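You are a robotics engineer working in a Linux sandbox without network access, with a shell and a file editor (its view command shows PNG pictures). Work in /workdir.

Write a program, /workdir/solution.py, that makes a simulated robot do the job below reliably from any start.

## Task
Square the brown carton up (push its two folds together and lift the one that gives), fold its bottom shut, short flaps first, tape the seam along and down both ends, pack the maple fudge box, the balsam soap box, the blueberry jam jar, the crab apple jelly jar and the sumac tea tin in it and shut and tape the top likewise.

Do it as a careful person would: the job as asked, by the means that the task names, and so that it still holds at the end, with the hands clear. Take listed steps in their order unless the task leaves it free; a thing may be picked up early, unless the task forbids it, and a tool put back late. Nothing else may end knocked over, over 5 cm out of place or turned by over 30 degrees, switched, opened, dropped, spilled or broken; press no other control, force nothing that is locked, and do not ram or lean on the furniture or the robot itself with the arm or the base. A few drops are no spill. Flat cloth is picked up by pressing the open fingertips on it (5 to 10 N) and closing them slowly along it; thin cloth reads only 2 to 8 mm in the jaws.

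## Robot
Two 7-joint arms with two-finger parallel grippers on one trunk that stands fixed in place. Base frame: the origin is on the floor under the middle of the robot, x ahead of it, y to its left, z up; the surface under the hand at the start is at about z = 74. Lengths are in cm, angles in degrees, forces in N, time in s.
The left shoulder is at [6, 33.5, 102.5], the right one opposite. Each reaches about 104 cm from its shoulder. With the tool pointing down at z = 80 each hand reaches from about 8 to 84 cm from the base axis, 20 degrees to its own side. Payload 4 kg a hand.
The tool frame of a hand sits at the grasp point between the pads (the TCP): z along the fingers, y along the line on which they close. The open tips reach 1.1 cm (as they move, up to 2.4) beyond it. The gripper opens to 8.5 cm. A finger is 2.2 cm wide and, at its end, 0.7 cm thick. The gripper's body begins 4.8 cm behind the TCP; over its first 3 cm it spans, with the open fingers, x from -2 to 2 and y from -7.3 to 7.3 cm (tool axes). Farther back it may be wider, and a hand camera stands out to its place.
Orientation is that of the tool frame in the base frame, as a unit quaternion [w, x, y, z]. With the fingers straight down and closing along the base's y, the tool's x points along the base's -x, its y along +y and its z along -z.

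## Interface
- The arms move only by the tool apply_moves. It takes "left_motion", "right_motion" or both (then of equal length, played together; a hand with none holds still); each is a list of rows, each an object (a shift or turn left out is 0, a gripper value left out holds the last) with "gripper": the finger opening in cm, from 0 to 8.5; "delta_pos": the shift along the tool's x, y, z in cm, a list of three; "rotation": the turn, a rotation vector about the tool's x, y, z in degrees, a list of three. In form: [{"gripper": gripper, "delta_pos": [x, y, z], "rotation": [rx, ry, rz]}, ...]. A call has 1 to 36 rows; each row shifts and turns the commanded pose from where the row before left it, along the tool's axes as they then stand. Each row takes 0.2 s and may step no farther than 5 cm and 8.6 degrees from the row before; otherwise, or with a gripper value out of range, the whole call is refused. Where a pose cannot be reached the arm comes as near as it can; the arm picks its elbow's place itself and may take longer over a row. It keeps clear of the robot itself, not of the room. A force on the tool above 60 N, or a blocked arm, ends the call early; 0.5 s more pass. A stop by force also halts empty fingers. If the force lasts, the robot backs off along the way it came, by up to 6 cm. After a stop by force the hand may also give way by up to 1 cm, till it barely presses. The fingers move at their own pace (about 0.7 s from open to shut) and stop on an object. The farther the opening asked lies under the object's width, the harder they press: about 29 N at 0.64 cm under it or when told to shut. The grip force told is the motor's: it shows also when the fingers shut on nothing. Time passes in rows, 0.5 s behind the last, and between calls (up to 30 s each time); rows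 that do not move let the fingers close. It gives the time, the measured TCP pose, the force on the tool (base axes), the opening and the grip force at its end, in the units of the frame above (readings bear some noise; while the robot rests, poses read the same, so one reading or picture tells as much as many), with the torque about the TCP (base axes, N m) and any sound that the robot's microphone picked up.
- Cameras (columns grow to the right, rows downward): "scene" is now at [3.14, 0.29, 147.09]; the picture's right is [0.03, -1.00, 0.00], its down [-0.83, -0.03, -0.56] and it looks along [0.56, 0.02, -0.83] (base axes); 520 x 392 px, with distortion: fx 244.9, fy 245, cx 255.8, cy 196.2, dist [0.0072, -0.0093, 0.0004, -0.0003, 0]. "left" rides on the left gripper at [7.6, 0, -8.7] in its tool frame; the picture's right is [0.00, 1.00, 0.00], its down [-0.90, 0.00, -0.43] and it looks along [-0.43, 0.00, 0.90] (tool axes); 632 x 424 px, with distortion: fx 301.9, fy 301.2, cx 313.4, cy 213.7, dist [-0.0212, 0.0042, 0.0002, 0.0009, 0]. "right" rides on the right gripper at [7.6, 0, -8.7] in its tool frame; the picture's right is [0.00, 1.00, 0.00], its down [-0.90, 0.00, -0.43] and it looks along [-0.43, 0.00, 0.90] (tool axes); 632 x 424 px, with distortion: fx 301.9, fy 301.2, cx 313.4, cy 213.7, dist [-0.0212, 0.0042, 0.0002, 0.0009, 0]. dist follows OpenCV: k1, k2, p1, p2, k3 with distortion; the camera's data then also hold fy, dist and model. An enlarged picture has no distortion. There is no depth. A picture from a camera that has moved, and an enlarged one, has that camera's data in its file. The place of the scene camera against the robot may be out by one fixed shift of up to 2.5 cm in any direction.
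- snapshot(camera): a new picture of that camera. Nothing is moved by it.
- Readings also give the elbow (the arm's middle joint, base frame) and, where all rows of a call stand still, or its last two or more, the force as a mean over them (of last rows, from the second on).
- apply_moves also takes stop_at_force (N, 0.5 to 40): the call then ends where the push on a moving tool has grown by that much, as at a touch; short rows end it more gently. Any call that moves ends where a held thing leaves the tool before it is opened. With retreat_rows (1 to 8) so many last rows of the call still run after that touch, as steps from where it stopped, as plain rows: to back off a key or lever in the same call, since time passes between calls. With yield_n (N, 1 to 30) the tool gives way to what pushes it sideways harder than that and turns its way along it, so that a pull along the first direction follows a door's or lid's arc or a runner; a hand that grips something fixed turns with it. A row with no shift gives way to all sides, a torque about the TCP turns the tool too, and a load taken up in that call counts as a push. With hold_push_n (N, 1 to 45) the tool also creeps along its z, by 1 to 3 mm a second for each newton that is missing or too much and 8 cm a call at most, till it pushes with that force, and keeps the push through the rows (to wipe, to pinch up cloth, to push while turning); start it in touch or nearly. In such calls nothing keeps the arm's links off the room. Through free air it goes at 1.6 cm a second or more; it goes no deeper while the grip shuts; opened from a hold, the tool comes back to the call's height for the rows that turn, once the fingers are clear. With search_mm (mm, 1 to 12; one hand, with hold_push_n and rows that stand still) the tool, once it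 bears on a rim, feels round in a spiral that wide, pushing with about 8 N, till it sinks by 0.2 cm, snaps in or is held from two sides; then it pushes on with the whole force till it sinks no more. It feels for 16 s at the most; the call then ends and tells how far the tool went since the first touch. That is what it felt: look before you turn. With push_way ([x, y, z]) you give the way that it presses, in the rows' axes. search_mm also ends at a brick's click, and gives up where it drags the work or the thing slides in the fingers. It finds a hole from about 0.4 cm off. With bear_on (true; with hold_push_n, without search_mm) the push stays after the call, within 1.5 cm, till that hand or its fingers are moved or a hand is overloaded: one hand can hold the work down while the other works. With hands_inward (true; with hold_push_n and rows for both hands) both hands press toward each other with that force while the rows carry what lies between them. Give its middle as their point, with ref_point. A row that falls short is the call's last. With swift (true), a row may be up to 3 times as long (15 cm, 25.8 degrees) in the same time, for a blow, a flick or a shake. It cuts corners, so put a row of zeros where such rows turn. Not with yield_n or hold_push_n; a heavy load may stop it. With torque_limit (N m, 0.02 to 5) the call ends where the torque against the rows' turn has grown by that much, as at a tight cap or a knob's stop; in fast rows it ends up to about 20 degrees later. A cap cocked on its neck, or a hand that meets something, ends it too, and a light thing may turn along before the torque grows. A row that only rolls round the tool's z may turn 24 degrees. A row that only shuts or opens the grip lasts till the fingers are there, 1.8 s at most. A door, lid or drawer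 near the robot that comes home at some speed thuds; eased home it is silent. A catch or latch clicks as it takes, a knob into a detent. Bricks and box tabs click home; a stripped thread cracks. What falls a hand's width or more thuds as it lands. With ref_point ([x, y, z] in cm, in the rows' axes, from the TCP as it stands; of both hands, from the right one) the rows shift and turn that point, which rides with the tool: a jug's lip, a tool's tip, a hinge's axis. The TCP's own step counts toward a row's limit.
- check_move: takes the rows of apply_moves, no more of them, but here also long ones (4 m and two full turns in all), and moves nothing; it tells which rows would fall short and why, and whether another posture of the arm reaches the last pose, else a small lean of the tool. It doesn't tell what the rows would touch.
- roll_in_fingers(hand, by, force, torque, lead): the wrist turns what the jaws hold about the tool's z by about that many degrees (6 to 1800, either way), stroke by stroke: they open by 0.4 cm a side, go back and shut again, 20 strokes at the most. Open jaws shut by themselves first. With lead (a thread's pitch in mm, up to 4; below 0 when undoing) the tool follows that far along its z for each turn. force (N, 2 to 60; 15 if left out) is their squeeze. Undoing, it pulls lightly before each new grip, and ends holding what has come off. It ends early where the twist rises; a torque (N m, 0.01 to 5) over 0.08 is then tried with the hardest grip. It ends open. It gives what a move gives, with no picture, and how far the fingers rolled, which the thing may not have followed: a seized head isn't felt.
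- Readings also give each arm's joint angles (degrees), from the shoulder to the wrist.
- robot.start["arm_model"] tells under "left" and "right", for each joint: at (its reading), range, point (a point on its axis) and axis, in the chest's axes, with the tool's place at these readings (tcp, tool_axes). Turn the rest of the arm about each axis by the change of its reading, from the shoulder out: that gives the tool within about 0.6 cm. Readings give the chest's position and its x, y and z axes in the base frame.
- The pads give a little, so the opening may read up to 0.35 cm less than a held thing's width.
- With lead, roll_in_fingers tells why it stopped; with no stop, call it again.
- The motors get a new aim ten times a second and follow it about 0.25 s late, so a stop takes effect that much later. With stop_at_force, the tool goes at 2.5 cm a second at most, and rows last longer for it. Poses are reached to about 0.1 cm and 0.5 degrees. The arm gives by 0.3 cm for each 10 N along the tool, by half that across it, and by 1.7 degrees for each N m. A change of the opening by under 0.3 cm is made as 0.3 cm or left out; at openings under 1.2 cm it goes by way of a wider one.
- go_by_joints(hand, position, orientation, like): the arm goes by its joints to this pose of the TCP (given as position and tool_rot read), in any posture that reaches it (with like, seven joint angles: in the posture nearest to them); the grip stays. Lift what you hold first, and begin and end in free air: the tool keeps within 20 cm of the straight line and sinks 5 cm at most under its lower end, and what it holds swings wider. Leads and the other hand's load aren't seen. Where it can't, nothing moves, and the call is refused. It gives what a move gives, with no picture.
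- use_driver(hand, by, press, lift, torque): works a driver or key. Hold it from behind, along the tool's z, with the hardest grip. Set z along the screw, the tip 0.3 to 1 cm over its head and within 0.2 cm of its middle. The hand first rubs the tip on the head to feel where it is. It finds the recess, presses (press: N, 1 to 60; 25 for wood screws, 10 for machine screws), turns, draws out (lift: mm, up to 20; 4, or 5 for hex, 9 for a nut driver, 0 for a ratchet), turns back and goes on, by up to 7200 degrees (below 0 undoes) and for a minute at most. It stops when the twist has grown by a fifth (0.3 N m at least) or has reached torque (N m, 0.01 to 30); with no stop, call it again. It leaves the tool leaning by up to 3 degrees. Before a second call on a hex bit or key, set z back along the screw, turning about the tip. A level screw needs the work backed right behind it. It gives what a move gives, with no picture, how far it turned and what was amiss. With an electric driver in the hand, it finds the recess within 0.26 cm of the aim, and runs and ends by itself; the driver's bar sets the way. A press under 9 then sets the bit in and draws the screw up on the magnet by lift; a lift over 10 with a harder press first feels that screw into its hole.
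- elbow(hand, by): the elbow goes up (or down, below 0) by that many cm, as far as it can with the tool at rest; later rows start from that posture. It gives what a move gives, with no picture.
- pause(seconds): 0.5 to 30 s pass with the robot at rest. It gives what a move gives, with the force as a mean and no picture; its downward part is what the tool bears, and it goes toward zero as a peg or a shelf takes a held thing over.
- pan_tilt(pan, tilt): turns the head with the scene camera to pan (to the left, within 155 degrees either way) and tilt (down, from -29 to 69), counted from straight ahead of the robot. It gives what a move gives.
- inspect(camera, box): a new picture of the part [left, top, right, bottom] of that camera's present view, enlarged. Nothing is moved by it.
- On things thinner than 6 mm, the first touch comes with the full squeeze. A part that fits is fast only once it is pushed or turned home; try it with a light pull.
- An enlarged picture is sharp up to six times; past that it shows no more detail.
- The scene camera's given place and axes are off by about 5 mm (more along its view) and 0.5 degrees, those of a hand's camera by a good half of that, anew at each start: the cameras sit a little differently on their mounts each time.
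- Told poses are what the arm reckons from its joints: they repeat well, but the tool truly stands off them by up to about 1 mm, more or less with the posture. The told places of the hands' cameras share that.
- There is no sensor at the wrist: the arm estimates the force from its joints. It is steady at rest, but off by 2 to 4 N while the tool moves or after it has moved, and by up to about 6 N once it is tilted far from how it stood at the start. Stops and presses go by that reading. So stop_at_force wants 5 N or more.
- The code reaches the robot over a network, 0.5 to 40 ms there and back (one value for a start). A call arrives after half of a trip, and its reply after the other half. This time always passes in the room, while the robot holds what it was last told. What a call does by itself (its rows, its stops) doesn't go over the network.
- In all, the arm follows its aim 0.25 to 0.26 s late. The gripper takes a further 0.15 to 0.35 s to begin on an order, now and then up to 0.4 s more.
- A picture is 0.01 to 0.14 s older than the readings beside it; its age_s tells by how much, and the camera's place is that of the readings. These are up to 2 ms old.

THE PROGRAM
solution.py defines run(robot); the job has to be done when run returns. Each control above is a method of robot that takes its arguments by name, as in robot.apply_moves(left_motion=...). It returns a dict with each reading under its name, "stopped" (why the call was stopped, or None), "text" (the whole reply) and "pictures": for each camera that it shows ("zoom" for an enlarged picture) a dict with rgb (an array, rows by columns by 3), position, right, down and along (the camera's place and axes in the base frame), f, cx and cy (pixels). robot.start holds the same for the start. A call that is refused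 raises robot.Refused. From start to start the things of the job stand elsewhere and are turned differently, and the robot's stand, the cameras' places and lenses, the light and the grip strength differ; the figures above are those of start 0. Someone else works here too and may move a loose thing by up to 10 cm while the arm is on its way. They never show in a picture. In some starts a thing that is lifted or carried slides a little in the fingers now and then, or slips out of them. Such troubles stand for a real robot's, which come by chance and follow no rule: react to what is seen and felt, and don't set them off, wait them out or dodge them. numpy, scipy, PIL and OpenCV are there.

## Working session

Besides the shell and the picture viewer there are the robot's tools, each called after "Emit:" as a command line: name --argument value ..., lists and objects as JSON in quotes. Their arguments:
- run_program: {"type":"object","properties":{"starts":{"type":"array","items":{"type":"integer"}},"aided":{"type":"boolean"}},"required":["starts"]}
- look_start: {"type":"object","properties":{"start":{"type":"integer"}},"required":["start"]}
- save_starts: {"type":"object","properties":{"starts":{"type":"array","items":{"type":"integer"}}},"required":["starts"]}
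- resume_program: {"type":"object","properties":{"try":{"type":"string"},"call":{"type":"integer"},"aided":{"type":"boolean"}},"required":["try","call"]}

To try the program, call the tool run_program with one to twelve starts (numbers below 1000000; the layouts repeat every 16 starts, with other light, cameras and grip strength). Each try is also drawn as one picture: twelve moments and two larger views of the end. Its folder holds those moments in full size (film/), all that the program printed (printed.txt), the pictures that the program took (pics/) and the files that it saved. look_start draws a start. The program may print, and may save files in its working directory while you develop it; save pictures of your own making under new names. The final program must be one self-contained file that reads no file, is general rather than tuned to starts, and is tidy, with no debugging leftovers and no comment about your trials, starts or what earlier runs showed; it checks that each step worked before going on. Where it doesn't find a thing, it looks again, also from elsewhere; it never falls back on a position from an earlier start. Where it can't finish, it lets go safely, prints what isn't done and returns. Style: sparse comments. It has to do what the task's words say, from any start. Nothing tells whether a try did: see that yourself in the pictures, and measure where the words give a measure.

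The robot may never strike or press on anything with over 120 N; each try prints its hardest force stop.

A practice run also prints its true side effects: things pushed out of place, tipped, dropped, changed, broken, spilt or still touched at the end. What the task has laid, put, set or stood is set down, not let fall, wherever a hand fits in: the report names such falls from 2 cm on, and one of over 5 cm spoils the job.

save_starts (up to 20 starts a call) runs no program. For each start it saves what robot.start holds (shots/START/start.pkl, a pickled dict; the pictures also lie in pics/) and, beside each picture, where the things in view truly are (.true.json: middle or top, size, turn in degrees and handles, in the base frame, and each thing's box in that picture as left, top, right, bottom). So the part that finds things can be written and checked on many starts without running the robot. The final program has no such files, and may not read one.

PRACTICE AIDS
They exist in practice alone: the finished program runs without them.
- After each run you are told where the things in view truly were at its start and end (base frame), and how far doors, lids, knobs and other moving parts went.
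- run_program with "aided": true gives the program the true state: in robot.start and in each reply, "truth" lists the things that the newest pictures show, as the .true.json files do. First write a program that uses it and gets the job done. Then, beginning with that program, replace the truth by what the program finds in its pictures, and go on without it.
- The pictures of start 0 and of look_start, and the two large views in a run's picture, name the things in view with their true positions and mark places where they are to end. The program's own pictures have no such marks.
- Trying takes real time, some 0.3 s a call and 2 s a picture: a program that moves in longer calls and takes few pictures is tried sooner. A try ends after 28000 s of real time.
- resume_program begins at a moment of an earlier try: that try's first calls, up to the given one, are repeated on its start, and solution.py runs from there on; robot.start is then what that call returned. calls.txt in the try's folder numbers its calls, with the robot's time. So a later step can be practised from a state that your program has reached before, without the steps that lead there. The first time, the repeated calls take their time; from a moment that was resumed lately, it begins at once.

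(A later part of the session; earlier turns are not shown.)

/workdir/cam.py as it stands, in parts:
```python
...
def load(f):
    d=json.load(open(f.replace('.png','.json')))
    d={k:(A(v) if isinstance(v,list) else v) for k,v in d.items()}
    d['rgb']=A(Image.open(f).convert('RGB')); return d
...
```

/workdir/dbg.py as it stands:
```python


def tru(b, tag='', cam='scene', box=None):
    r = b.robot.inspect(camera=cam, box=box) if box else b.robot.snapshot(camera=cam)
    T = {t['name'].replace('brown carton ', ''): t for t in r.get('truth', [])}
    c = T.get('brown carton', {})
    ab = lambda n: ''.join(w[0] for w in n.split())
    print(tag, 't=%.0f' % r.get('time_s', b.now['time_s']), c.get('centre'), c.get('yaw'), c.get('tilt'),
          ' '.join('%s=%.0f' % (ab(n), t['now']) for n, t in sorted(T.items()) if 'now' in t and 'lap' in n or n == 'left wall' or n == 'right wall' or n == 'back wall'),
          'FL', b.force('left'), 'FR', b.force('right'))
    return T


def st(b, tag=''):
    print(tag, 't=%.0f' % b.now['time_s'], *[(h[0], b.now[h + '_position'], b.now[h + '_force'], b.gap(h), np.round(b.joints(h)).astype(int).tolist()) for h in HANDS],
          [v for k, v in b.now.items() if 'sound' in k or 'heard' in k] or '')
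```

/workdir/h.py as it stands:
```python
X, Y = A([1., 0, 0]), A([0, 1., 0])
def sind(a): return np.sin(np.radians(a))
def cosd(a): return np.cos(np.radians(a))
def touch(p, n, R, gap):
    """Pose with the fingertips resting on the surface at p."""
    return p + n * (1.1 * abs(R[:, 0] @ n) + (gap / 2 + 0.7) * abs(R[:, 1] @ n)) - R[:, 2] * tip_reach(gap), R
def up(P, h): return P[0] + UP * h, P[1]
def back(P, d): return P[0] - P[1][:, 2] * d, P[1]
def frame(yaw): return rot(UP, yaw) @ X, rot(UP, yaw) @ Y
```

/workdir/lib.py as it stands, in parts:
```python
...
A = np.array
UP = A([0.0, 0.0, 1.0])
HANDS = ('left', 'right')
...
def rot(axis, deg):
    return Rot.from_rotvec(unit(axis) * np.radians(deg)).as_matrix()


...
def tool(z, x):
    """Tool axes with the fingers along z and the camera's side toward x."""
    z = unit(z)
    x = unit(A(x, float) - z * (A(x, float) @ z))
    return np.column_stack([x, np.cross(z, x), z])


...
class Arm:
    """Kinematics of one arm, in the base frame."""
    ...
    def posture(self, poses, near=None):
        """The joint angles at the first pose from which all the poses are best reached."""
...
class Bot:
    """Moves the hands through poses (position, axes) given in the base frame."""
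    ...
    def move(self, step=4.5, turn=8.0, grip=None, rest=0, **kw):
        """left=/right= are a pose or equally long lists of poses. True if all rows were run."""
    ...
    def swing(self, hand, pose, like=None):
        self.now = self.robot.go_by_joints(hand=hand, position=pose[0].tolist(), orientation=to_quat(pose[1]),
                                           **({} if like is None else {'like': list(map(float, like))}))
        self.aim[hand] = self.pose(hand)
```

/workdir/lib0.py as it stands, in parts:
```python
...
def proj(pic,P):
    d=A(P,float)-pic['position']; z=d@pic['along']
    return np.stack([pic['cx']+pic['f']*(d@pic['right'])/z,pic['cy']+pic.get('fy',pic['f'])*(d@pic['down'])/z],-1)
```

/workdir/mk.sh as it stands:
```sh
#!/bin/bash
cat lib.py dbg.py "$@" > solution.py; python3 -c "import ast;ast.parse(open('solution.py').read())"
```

Emit:
resume_program --try "runs/033_start7" --call 157 --aided true

```text
start 7: the program ran to its end; ended at 329 s after 22 calls; force stops 0; side effects: gift carton front bottom is still touched; gift tape gun is still touched; picture: runs/038_start7/film.png
truly, at the start (base frame, cm): brown carton middle [42.0, -9.5, 74.2], turned -90.0 degrees; maple fudge box middle [49.1, 7.8, 75.7], turned -24.0 degrees; brown carton inside top [37.5, -9.5, 82.8], turned -90.0 degrees; balsam soap box middle [48.7, 28.8, 75.4], turned -76.0 degrees; blueberry jam jar middle [61.5, 16.0, 77.0], turned -51.0 degrees; crab apple jelly jar middle [28.8, 28.1, 77.0], turned 13.0 degrees; sumac tea tin middle [28.4, 7.9, 77.1], turned -94.0 degrees; brown carton back top flap middle [51.4, -26.5, 75.2], turned to 0.0 degrees (shut 90.0, open 0.0); brown carton front top flap middle [51.4, -9.5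, 74.2], turned to 0.0 degrees (shut 90.0, open 0.0); brown carton left top flap middle [51.0, -6.0, 74.9], turned to 0.0 degrees (shut 90.0, open 0.0); brown carton back wall middle [42.0, -26.5, 75.2], turned to 178.0 degrees (shut 90.0, open 0.0); brown carton left wall middle [42.0, -6.0, 74.9], turned to 2.0 degrees (shut 90.0, open 0.0); brown carton back bottom flap middle [32.6, -26.5, 75.2], turned to 0.0 degrees (shut 90.0, open 0.0); brown carton front bottom flap middle [32.6, -9.5, 74.2], turned to 0.0 degrees (shut 90.0, open 0.0); brown carton left bottom flap middle [33.0, -6.0, 74.9], turned to 0.0 degrees (shut 90.0, open 0.0); carton leaflet middle [82.9, -18.0, 87.3], turned -90.0 degrees
truly, at the end (base frame, cm): brown carton middle [43.8, -11.6, 87.6], turned -164.0 degrees; maple fudge box middle [49.1, 7.8, 75.7], turned -24.0 degrees; brown carton inside top [46.2, -19.9, 92.1], turned -164.0 degrees; balsam soap box middle [48.7, 28.8, 75.4], turned -76.0 degrees; blueberry jam jar middle [61.5, 16.0, 77.0], turned -51.0 degrees; crab apple jelly jar middle [28.8, 28.1, 77.0], turned 13.0 degrees; sumac tea tin middle [28.4, 7.9, 77.1], turned -94.0 degrees; brown carton front bottom flap middle [45.0, -15.7, 92.7], turned to 90.3 degrees (shut 90.0, open 0.0); red tape gun middle [46.1, -38.1, 111.1], turned 19.0 degrees; brown carton right bottom flap middle [38.6, -22.1, 92.3], turned to 90.0 degrees (shut 90.0, open 0.0); brown carton left bottom flap middle [53.7, -17.7, 92.3], turned to 90.0 degrees (shut 90.0, open 0.0); brown carton back bottom flap middle [47.4, -24.1, 92.7], turned to 90.2 degrees (shut 90.0, open 0.0); brown carton right wall middle [34.5, -23.3, 87.6], turned to 89.8 degrees (shut 90.0, open 0.0); brown carton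 left wall middle [57.9, -16.5, 87.6], turned to 89.8 degrees (shut 90.0, open 0.0); brown carton front top flap middle [43.8, -11.5, 78.3], turned to -0.9 degrees (shut 90.0, open 0.0); brown carton back wall middle [48.6, -28.2, 87.6], turned to 90.2 degrees (shut 90.0, open 0.0)
truly, parts that move: brown carton back top flap turns from 90 (shut) to 0 (open) degrees: 0 at the start, 0 to 0 on the way, 0 at the end; brown carton front top flap turns from 90 (shut) to 0 (open) degrees: 0 at the start, -1.5 to 0 on the way, -0.9 at the end; brown carton left top flap turns from 90 (shut) to 0 (open) degrees: 0 at the start, 0 to 0 on the way, 0 at the end; brown carton back wall turns from 90 (shut) to 0 (open) degrees: 178 at the start, 90.2 to 178 on the way, 90.2 at the end; brown carton left wall turns from 90 (shut) to 0 (open) degrees: 2 at the start, 2 to 89.8 on the way, 89.8 at the end; brown carton back bottom flap turns from 90 (shut) to 0 (open) degrees: 0 at the start, 0 to 90.3 on the way, 90.2 at the end; brown carton front bottom flap turns from 90 (shut) to 0 (open) degrees: 0 at the start, 0 to 90.3 on the way, 90.3 at the end; brown carton left bottom flap turns from 90 (shut) to 0 (open) degrees: 0 at the start, 0 to 90 on the way, 90 at the end
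c2 [ 4.5  -1.2   0.04] 2.2 rip, rip
c3 -1.2 [ 3.35 -2.4   0.03] 2.2 None
c3 -0.9 [ 2.86 -1.9   0.01] 2.2 None
c3 -0.6 [ 1.36 -1.4   0.16] 2.2 None
c3 -0.3 [-0.52 -1.8   0.34] 2.2 None
c3 0.0 [-2.08 -1.9   0.59] 2.23 rip
down [ 0.72 -2.8   0.62] 2.23 rip
off [10.87 -3.4   0.28] 2.23 None
down [8.78 3.3  0.87] 2.56 None
phi38 [ 3.5  -4.    0.01] 2.56 None
phi41 [ 3.52 -4.1   0.12] 2.56 None
phi44 [ 5.3  -3.1   0.05] 2.56 None
phi47 [ 4.68 -4.9   0.2 ] 2.27 None
phi50 [-0.27 -3.5   0.26] 2.3 None
phi53 [-5.93  0.9   0.43] 2.3 None
phi56 [-7.42  5.    0.3 ] 2.3 None
phi59 [-8.73  5.6   0.48] 2.3 None
phi62 [-10.47   8.5    0.63] 2.3 None
phi65 [-13.59  11.7    0.59] 2.3 None
 t=326 ('l', [43.8, -12.27, 95.05], [4.5, 2.0, 21.7], 5.29, [7, 35, -47, 107, -163, -11, -161]) ('r', [20.58, -26.25, 103.03], [6.7, 0.6, -2.7], 2.23, [-90, 75, -74, 129, -10, 71, -26]) 
 t=329 ('l', [43.79, -12.27, 95.05], [4.3, 1.9, 21.9], 5.29, [7, 35, -47, 107, -163, -11, -161]) ('r', [43.02, -38.94, 114.73], [1.6, 0.8, -3.8], 2.23, [-68, 68, -72, 73, -25, 105, -59]) ['snap']
scene t=329 [43.8, -11.6, 87.6] -164.0 90 bbf=90 bw=90 fbf=90 ftf=-1 lbf=90 lw=90 rbf=90 rw=90 FL [ 4.3  1.9 21.9] FR [ 1.6  0.8 -3.8]
```

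```bash
cd /workdir
ls shots/0 shots/0/pics; python3 - <<'E'
import json,glob,numpy as np
for k in range(16):
    T={}
    for f in glob.glob(f'shots/{k}/pics/*.true.json'):
        d=json.load(open(f))
        for t in (d if isinstance(d,list) else d.get('things',d)): T[t['name']]=t
    c=T['brown carton']; y=np.radians(c['yaw']+90); R=np.array([[np.cos(y),np.sin(y)],[-np.sin(y),np.cos(y)]])
    f=lambda n:(np.round(T[n]['centre'][:2]).astype(int).tolist() if n in T else None)
    g=lambda n:(np.round(R@(np.array(T[n]['centre'][:2])-c['centre'][:2])).astype(int).tolist() if n in T else None)
    print(k,f('brown carton'),c['yaw']+90,'leaf',f('carton leaflet'),T.get('carton leaflet',{}).get('yaw',-90)+90,'gun',f('red tape gun'),T.get('red tape gun',{}).get('yaw'),'goods',[f(n) for n in ('maple fudge box','balsam soap box','blueberry jam jar','crab apple jelly jar','sumac tea tin')])
E
```

```text
shots/0:
pics
start.pkl

shots/0/pics:
000_left.json
000_left.png
000_left.true.json
000_right.json
000_right.png
000_right.true.json
000_scene.json
000_scene.png
000_scene.true.json
0 [59, -20] 22.0 leaf None 0 gun None None goods [[45, 24], [66, 4], [52, 8], [39, 13], [41, 0]]
1 [37, -24] 0.0 leaf [78, -33] 0.0 gun [39, -68] 5.0 goods [[46, -2], [28, 15], [21, -5], [32, -8], [54, -11]]
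2 [52, -4] 0.0 leaf None 0 gun [54, -48] 5.0 goods [[54, 32], [62, 13], [44, 33], [42, 19], [72, 20]]
3 [42, -9] 8.0 leaf [80, -14] -4.0 gun None None goods [[35, 29], [60, 12], [24, 19], [47, 18], [34, 17]]
4 [38, -20] -6.0 leaf [83, -24] -8.0 gun [48, -60] 13.0 goods [[46, 14], [58, 2], [35, 0], [35, 20], [44, 0]]
5 [42, -10] 7.0 leaf None 0 gun None None goods [[57, 29], [65, -1], [41, 12], [36, 26], [58, 17]]
6 [52, -4] -19.0 leaf None 0 gun None None goods [[45, 27], [58, 16], [47, 15], [38, 32], [58, 26]]
7 [42, -10] 0.0 leaf [83, -18] 0.0 gun None None goods [[49, 8], [49, 29], [62, 16], [29, 28], [28, 8]]
8 [34, -12] 10.0 leaf [77, -36] -6.0 gun None None goods [[51, 16], [61, 3], [34, 9], [25, 14], [52, -2]]
9 [45, -6] -7.0 leaf [72, -18] -16.0 gun None None goods [[39, 22], [47, 13], [26, 8], [28, 23], [59, 11]]
10 [52, -20] 0.0 leaf None 0 gun None None goods [[46, 16], [62, 8], [40, -1], [72, 4], [53, -4]]
11 [45, -2] -3.0 leaf [78, -14] 5.0 gun None None goods [[44, 25], [30, 29], [51, 36], [38, 16], [65, 20]]
12 [35, -4] -2.0 leaf [72, -4] -6.0 gun None None goods [[41, 22], [55, 30], [39, 33], [49, 12], [31, 21]]
13 [39, -18] 0.0 leaf [79, -11] 3.0 gun None None goods [[45, 15], [47, 1], [31, 14], [33, 23], [38, 4]]
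14 [42, -2] -4.0 leaf [72, -26] -15.0 gun None None goods [[55, 31], [53, 20], [21, 8], [28, 32], [44, 33]]
15 [48, -1] 19.0 leaf None 0 gun None None goods [[52, 32], [41, 26], [53, 18], [36, 36], [67, 14]]
```

```bash
cd /workdir && python3 -c "
from PIL import Image
m=Image.new('RGB',(4*400,4*270))
for k in range(16):
    m.paste(Image.open(f'shots/{k}/pics/000_scene.png').crop((60,40,460,310)),(k%4*400,k//4*270))
m.save('v/m.png')"; cat lib0.py cam.py
```

```text
import numpy as np, cv2
from scipy.spatial.transform import Rotation as Rot
A=np.array
def unit(v):
    v=A(v,float); return v/np.linalg.norm(v)
def quat2R(q): return Rot.from_quat([q[1],q[2],q[3],q[0]]).as_matrix()
def R2quat(R):
    q=Rot.from_matrix(R).as_quat(); return [float(q[3]),float(q[0]),float(q[1]),float(q[2])]
def frame(z,y):
    z=unit(z); y=A(y,float); y=unit(y-z*(y@z)); return np.column_stack([np.cross(y,z),y,z])
def rot(axis,deg): return Rot.from_rotvec(unit(axis)*np.radians(deg)).as_matrix()
DOWN=frame([0,0,-1],[0,1,0])
class Bot:
    def __init__(s,robot):
        s.r=robot; s.last=robot.start
    def pose(s,h): return A(s.last[h+'_position']),quat2R(s.last[h+'_tool_rot'])
    def rows(s,h,p,R,g=None,step=4.5,turn=8):
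        p0,R0=s.pose(h)
        rv=Rot.from_matrix(R0.T@R).as_rotvec()
        n=int(max(1,np.ceil(np.linalg.norm(A(p)-p0)/step),np.ceil(np.degrees(np.linalg.norm(rv))/turn)))
        out=[];Rc=R0
        for i in range(n):
            row={'delta_pos':list(map(float,Rc.T@(A(p)-p0)/n)),'rotation':list(map(float,np.degrees(rv)/n))}
            if g is not None: row['gripper']=g
            out.append(row); Rc=Rc@Rot.from_rotvec(rv/n).as_matrix()
        return out
    def move(s,h,p,R,g=None,step=4.5,**kw):
        rows=s.rows(h,p,R,g,step)
        for i in range(0,len(rows),36):
            s.last=s.r.apply_moves(**{h+'_motion':rows[i:i+36]},**kw)
        print(h,np.round(p,1),'->',s.last[h+'_position'],s.last['stopped'],s.last[h+'_joint angles'])
        return s.last
CAMP=A([7.6,0,-8.7]); CAMA=unit([-0.43,0,0.903])
def look_pose(target,view,dist,right):
    view=unit(view); right=A(right,float); right=unit(right-view*(right@view)); down=np.cross(view,right)
    C=np.column_stack([right,down,view]); Ct=np.column_stack([[0,1,0],np.cross(CAMA,[0,1,0]),CAMA])
    R=C@Ct.T
    return A(target)-view*dist-R@CAMP,R
def proj(pic,P):
    d=A(P,float)-pic['position']; z=d@pic['along']
    return np.stack([pic['cx']+pic['f']*(d@pic['right'])/z,pic['cy']+pic.get('fy',pic['f'])*(d@pic['down'])/z],-1)
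import json,numpy as np
from PIL import Image
A=np.array
def load(f):
    d=json.load(open(f.replace('.png','.json')))
    d={k:(A(v) if isinstance(v,list) else v) for k,v in d.items()}
    d['rgb']=A(Image.open(f).convert('RGB')); return d
def ray(p,u,v):
    x=(u-p['cx'])/p['f']; y=(v-p['cy'])/p.get('fy',p['f'])
    if 'dist' in p:
        import cv2
        x,y=cv2.undistortPoints(A([[[x,y]]],float),np.eye(3),p['dist']).ravel()
    d=p['along']+x*p['right']+y*p['down']; return d/np.linalg.norm(d)
def onz(p,u,v,z):
    d=ray(p,u,v); return p['position']+d*(z-p['position'][2])/d[2]
def tri(*obs):
    M=np.zeros((3,3));b=np.zeros(3)
    for p,u,v in obs:
        d=ray(p,u,v); P=np.eye(3)-np.outer(d,d); M+=P; b+=P@p['position']
    X=np.linalg.solve(M,b)
    return X.round(2),[round(float(np.linalg.norm(np.cross(ray(p,u,v),X-p['position']))),2) for p,u,v in obs]
```

View /workdir/v/m.png

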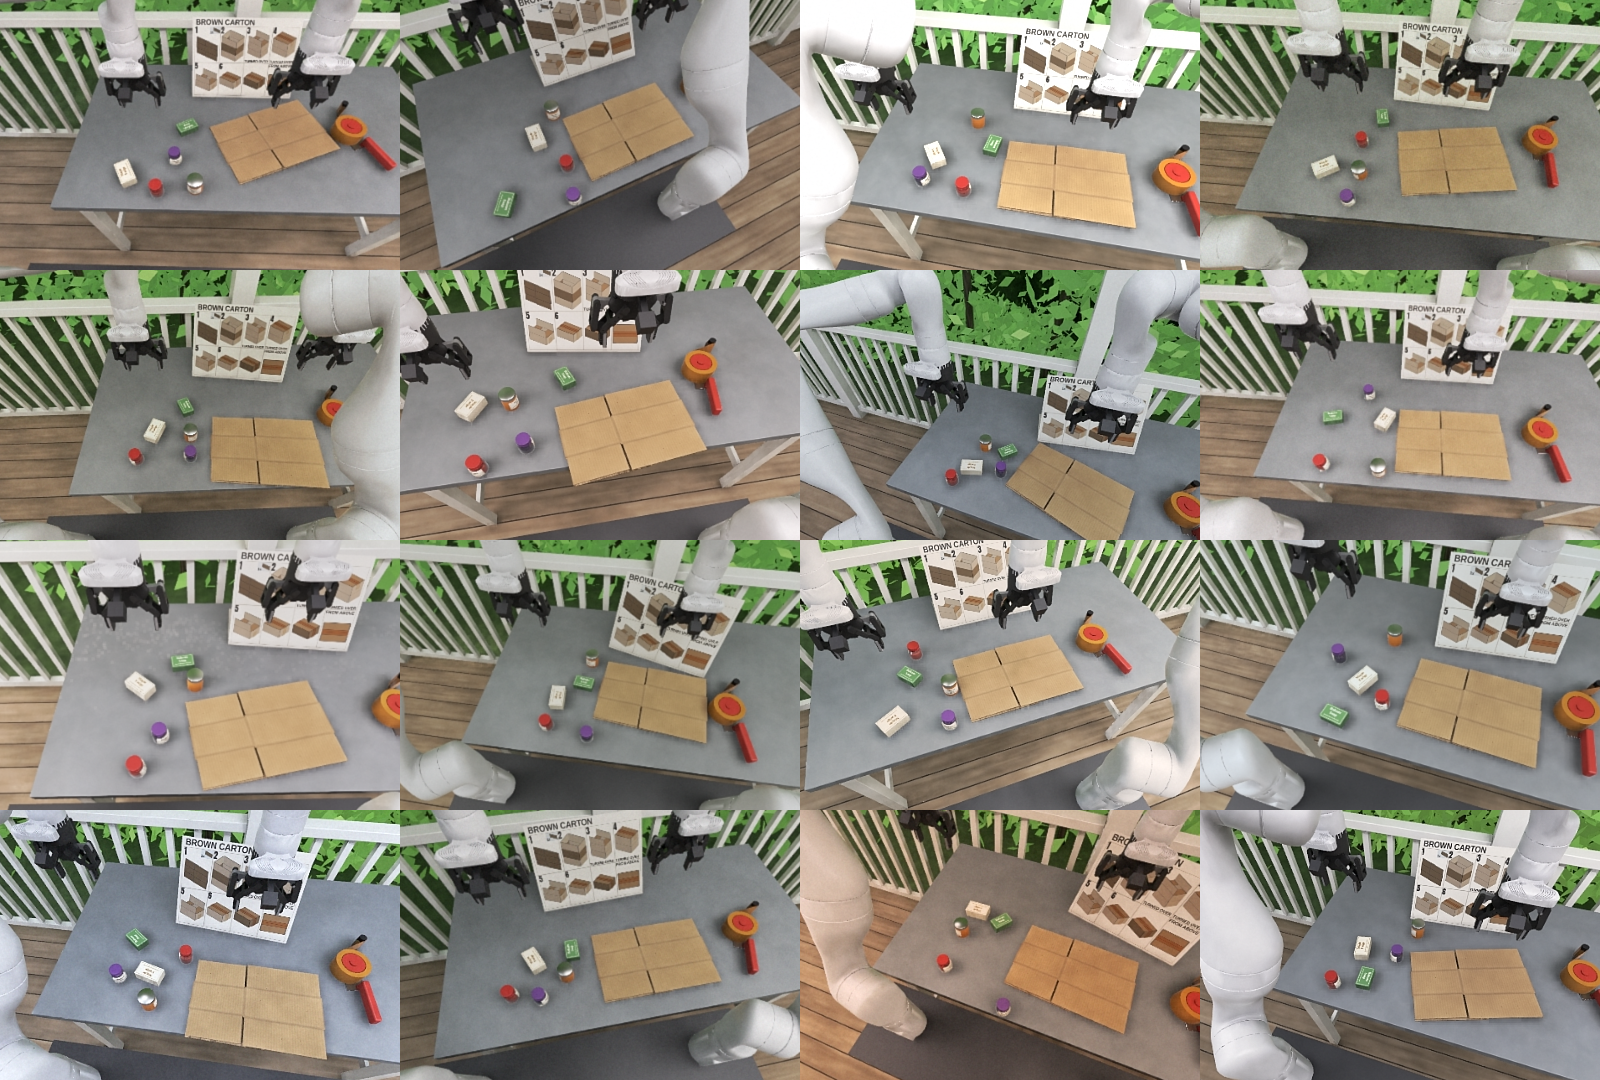

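```bash
cd /workdir && cat > e.py <<'E'
def run(robot):
    b = Bot(robot)
    arms = {h: Arm(robot.start, h) for h in HANDS}
    z = rot(X, 0) @ -Y
    R = tool(rot(X, -25.5) @ -Y, UP)
    P = (A([50, 18, 100.]), R)
    print(R)
    b.swing('left', P, arms['left'].posture([P])[1])
    for x, g in ((-X, 5.8), (Y, 5.8), (Y, 8.5), (Y, 0)):
        b.move(right=(A([50, -30, 96.]), tool(-UP, x)), grip={'right': g}, rest=5); st(b)
        robot.inspect(camera='left', box=[190, 110, 440, 320])
E
./mk.sh h.py e.py
```

```text
(no output)
```

Emit:
run_program --starts '[7]' --aided true

```text
start 7: the program crashed; ended at 0 s after 1 calls; force stops 0; side effects: none; picture: runs/039_start7/film.png
truly, at the start (base frame, cm): brown carton middle [42.0, -9.5, 74.2], turned -90.0 degrees; maple fudge box middle [49.1, 7.8, 75.7], turned -24.0 degrees; brown carton inside top [37.5, -9.5, 82.8], turned -90.0 degrees; balsam soap box middle [48.7, 28.8, 75.4], turned -76.0 degrees; blueberry jam jar middle [61.5, 16.0, 77.0], turned -51.0 degrees; crab apple jelly jar middle [28.8, 28.1, 77.0], turned 13.0 degrees; sumac tea tin middle [28.4, 7.9, 77.1], turned -94.0 degrees; brown carton back top flap middle [51.4, -26.5, 75.2], turned to 0.0 degrees (shut 90.0, open 0.0); brown carton front top flap middle [51.4, -9.5, 74.2], turned to 0.0 degrees (shut 90.0, open 0.0); brown carton left top flap middle [51.0, -6.0, 74.9], turned to 0.0 degrees (shut 90.0, open 0.0); brown carton back wall middle [42.0, -26.5, 75.2], turned to 178.0 degrees (shut 90.0, open 0.0); brown carton left wall middle [42.0, -6.0, 74.9], turned to 2.0 degrees (shut 90.0, open 0.0); brown carton back bottom flap middle [32.6, -26.5, 75.2], turned to 0.0 degrees (shut 90.0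, open 0.0); brown carton front bottom flap middle [32.6, -9.5, 74.2], turned to 0.0 degrees (shut 90.0, open 0.0); brown carton left bottom flap middle [33.0, -6.0, 74.9], turned to 0.0 degrees (shut 90.0, open 0.0); carton leaflet middle [82.9, -18.0, 87.3], turned -90.0 degrees
truly, at the end (base frame, cm): brown carton middle [42.0, -9.5, 74.2], turned -90.0 degrees; maple fudge box middle [49.1, 7.8, 75.7], turned -24.0 degrees; brown carton inside top [37.5, -9.5, 82.8], turned -90.0 degrees; balsam soap box middle [48.7, 28.8, 75.4], turned -76.0 degrees; blueberry jam jar middle [61.5, 16.0, 77.0], turned -51.0 degrees; crab apple jelly jar middle [28.8, 28.1, 77.0], turned 13.0 degrees; sumac tea tin middle [28.4, 7.9, 77.1], turned -94.0 degrees; brown carton back top flap middle [51.4, -26.5, 75.2], turned to 0.0 degrees (shut 90.0, open 0.0); brown carton front top flap middle [51.4, -9.5, 74.2], turned to 0.0 degrees (shut 90.0, open 0.0); brown carton left top flap middle [51.0, -6.0, 74.9], turned to 0.0 degrees (shut 90.0, open 0.0); brown carton back wall middle [42.0, -26.5, 75.2], turned to 178.0 degrees (shut 90.0, open 0.0); brown carton left wall middle [42.0, -6.0, 74.9], turned to 2.0 degrees (shut 90.0, open 0.0); brown carton back bottom flap middle [32.6, -26.5, 75.2], turned to 0.0 degrees (shut 90.0, open 0.0); brown carton front bottom flap middle [32.6, -9.5, 74.2], turned to 0.0 degrees (shut 90.0, open 0.0); brown carton left bottom flap middle [33.0, -6.0, 74.9], turned to 0.0 degrees (shut 90.0, open 0.0); carton leaflet middle [82.9, -18.0, 87.3], turned -90.0 degrees
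truly, parts that move: brown carton back top flap turns from 90 (shut) to 0 (open) degrees: 0 at the start, 0 to 0 on the way, 0 at the end; brown carton front top flap turns from 90 (shut) to 0 (open) degrees: 0 at the start, 0 to 0 on the way, 0 at the end; brown carton left top flap turns from 90 (shut) to 0 (open) degrees: 0 at the start, 0 to 0 on the way, 0 at the end; brown carton back wall turns from 90 (shut) to 0 (open) degrees: 178 at the start, 178 to 178 on the way, 178 at the end; brown carton left wall turns from 90 (shut) to 0 (open) degrees: 2 at the start, 2 to 2 on the way, 2 at the end; brown carton back bottom flap turns from 90 (shut) to 0 (open) degrees: 0 at the start, 0 to 0 on the way, 0 at the end; brown carton front bottom flap turns from 90 (shut) to 0 (open) degrees: 0 at the start, 0 to 0 on the way, 0 at the end; brown carton left bottom flap turns from 90 (shut) to 0 (open) degrees: 0 at the start, 0 to 0 on the way, 0 at the end
[[ 0.         -1.          0.        ]
 [ 0.4305111   0.         -0.90258528]
 [ 0.90258528  0.          0.4305111 ]]
Traceback (most recent call last):
  File "solution.py", line 213, in run
    b.swing('left', P, arms['left'].posture([P])[1])
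    ~~~~~~~^^^^^^^^^^^^^^^^^^^^^^^^^^^^^^^^^^^^^^^^^
  File "solution.py", line 178, in swing
    self.now = self.robot.go_by_joints(hand=hand, position=pose[0].tolist(), orientation=to_quat(pose[1]),
               ~~~~~~~~~~~~~~~~~~~~~~~^^^^^^^^^^^^^^^^^^^^^^^^^^^^^^^^^^^^^^^^^^^^^^^^^^^^^^^^^^^^^^^^^^^^
Refused: it found no way there; nothing moved
```

```bash
cd /workdir && cat > e.py <<'E'
def run(robot):
    b = Bot(robot)
    arms = {h: Arm(robot.start, h) for h in HANDS}
    R = tool(rot(UP, -20) @ -Y, -X)
    P = (A([52, 16, 104.]), R)
    cost, q = arms['left'].posture([P]); print(cost, q)
    R = tool(rot(UP, 22) @ -Y, X)
    P2 = (A([46, 14, 104.]), R)
    cost2, q2 = arms['left'].posture([P2]); print(cost2, q2)
    b.swing('left', P2, q2)
    for x, g in ((-X, 5.8), (Y, 5.8), (Y, 8.5), (Y, 0)):
        b.move(right=(A([50, -28, 94.]), tool(-UP, x)), grip={'right': g}, rest=5); st(b)
        robot.inspect(camera='left', box=[170, 100, 470, 300])
E
./mk.sh h.py e.py
```

```text
(no output)
```

Emit:
run_program --starts '[2]' --aided true

```text
start 2: the program ran to its end; ended at 21 s after 9 calls; force stops 0; side effects: none; picture: runs/040_start2/film.png
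truly, at the start (base frame, cm): brown carton middle [52.0, -4.5, 74.2], turned -90.0 degrees; maple fudge box middle [53.7, 31.5, 75.7], turned -145.0 degrees; brown carton inside top [47.5, -4.5, 82.8], turned -90.0 degrees; balsam soap box middle [61.5, 12.7, 75.4], turned 171.0 degrees; blueberry jam jar middle [43.8, 32.8, 77.0], turned -3.0 degrees; crab apple jelly jar middle [42.2, 18.6, 77.0], turned 61.0 degrees; sumac tea tin middle [72.5, 20.4, 77.1], turned 93.0 degrees; brown carton back wall middle [52.0, -21.5, 75.2], turned to 178.0 degrees (shut 90.0, open 0.0); brown carton back top flap middle [61.4, -21.5, 75.2], turned to 0.0 degrees (shut 90.0, open 0.0); brown carton back bottom flap middle [42.6, -21.5, 75.2], turned to 0.0 degrees (shut 90.0, open 0.0); brown carton left wall middle [52.0, -1.0, 74.9], turned to 2.0 degrees (shut 90.0, open 0.0); brown carton front top flap middle [61.4, -4.5, 74.2], turned to 0.0 degrees (shut 90.0, open 0.0); brown carton front bottom flap middle [42.6, -4.5, 74.2], turned to 0.0 degrees (shut 90.0, open 0.0); brown carton left top flap middle [61.0, -1.0, 74.9], turned to 0.0 degrees (shut 90.0, open 0.0); brown carton left bottom flap middle [43.0, -1.0, 74.9], turned to 0.0 degrees (shut 90.0, open 0.0); red tape gun middle [53.8, -47.8, 76.9], turned 5.0 degrees
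truly, at the end (base frame, cm): brown carton middle [52.0, -4.5, 74.2], turned -90.0 degrees; maple fudge box middle [53.7, 31.5, 75.7], turned -145.0 degrees; brown carton inside top [47.5, -4.5, 82.8], turned -90.0 degrees; balsam soap box middle [61.5, 12.7, 75.4], turned 171.0 degrees; blueberry jam jar middle [43.8, 32.8, 77.0], turned -3.0 degrees; crab apple jelly jar middle [42.2, 18.6, 77.0], turned 61.0 degrees; sumac tea tin middle [72.5, 20.4, 77.1], turned 93.0 degrees; brown carton back wall middle [52.0, -21.5, 75.2], turned to 178.0 degrees (shut 90.0, open 0.0); brown carton back bottom flap middle [42.6, -21.5, 75.2], turned to 0.0 degrees (shut 90.0, open 0.0); brown carton back top flap middle [61.4, -21.5, 75.2], turned to 0.0 degrees (shut 90.0, open 0.0); red tape gun middle [53.8, -47.8, 76.9], turned 5.0 degrees; brown carton front bottom flap middle [42.6, -4.5, 74.2], turned to 0.0 degrees (shut 90.0, open 0.0); brown carton front top flap middle [61.4, -4.5, 74.2], turned to 0.0 degrees (shut 90.0, open 0.0); brown carton left bottom flap middle [43.0, -1.0, 74.9], turned to 0.0 degrees (shut 90.0, open 0.0); brown carton left wall middle [52.0, -1.0, 74.9], turned to 2.0 degrees (shut 90.0, open 0.0); brown carton left top flap middle [61.0, -1.0, 74.9], turned to 0.0 degrees (shut 90.0, open 0.0)
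truly, parts that move: brown carton back wall turns from 90 (shut) to 0 (open) degrees: 178 at the start, 178 to 178 on the way, 178 at the end; brown carton back top flap turns from 90 (shut) to 0 (open) degrees: 0 at the start, 0 to 0 on the way, 0 at the end; brown carton back bottom flap turns from 90 (shut) to 0 (open) degrees: 0 at the start, 0 to 0 on the way, 0 at the end; brown carton left wall turns from 90 (shut) to 0 (open) degrees: 2 at the start, 2 to 2 on the way, 2 at the end; brown carton front top flap turns from 90 (shut) to 0 (open) degrees: 0 at the start, 0 to 0 on the way, 0 at the end; brown carton front bottom flap turns from 90 (shut) to 0 (open) degrees: 0 at the start, 0 to 0 on the way, 0 at the end; brown carton left top flap turns from 90 (shut) to 0 (open) degrees: 0 at the start, 0 to 0 on the way, 0 at the end; brown carton left bottom flap turns from 90 (shut) to 0 (open) degrees: 0 at the start, 0 to 0 on the way, 0 at the end
0.2037982734672495 [ -34.19753706   66.37063102  -46.37386246   75.98425831  -39.73259125
   89.21952695 -148.9202911 ]
1.8036199468121388 [-49.29677919  48.74456984 -42.60639116 133.40375105  89.31490027
 -59.1880942  -95.33705726]
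 t=12 ('l', [46.04, 13.99, 104.0], [-4.8, -0.6, -1.0], 8.53, [-49, 49, -43, 133, 90, -59, -96]) ('r', [49.96, -28.0, 94.04], [-0.8, 1.9, 1.5], 5.84, [-21, 30, -40, 95, 21, 63, 154]) 
 t=16 ('l', [46.04, 14.0, 104.0], [-4.8, -1.1, -0.6], 8.53, [-49, 49, -43, 133, 90, -59, -96]) ('r', [49.96, -27.97, 93.98], [0.0, 0.5, 1.4], 5.84, [-6, 26, -18, 96, 9, 60, 75]) 
 t=18 ('l', [46.04, 14.0, 104.0], [-4.6, -1.1, -0.6], 8.53, [-49, 49, -43, 133, 90, -59, -96]) ('r', [49.96, -27.97, 93.98], [0.1, 0.5, 1.3], 8.53, [-6, 26, -18, 96, 9, 60, 75]) 
 t=21 ('l', [46.04, 13.99, 104.0], [-4.6, -1.2, -0.6], 8.53, [-49, 49, -43, 133, 90, -59, -96]) ('r', [49.96, -27.99, 94.1], [-0.1, 0.4, 0.8], 0.0, [-6, 25, -18, 96, 9, 60, 75])
```

```bash
cd /workdir && python3 - <<'E'
import glob,numpy as np,cv2
from cam import load
from lib0 import proj
out=[]
for f in sorted(glob.glob('runs/040_start2/pics/*zoom.png'))[:4]:
    p=load(f); S=16
    xs=np.arange(-12,12,1/S); zs=np.arange(30,-4,-1/S)
    Xg,Zg=np.meshgrid(xs,zs)
    P=np.stack([50-Xg,-28+0*Xg,94+Zg],-1)
    uv=proj(p,P).astype(np.float32)
    im=cv2.remap(p['rgb'],uv[...,0],uv[...,1],cv2.INTER_CUBIC)
    im=(255*(im/255.)**0.7).astype(np.uint8)
    for x in range(-10,12,2):
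        u=int((x+12)*S); im[::4,u]=(255,255,0); cv2.putText(im,str(x),(u-8,im.shape[0]-4),0,0.35,(255,0,0))
    for z in range(-2,30,2):
        v=int((30-z)*S); im[v,::4]=(255,255,0); cv2.putText(im,str(z),(0,v+3),0,0.35,(255,0,0))
    out.append(im)
print(p['position'])
cv2.imwrite('v/m.png',np.hstack(out)[...,::-1])
E
```

```text
[ 49.9   24.88 103.99]
```

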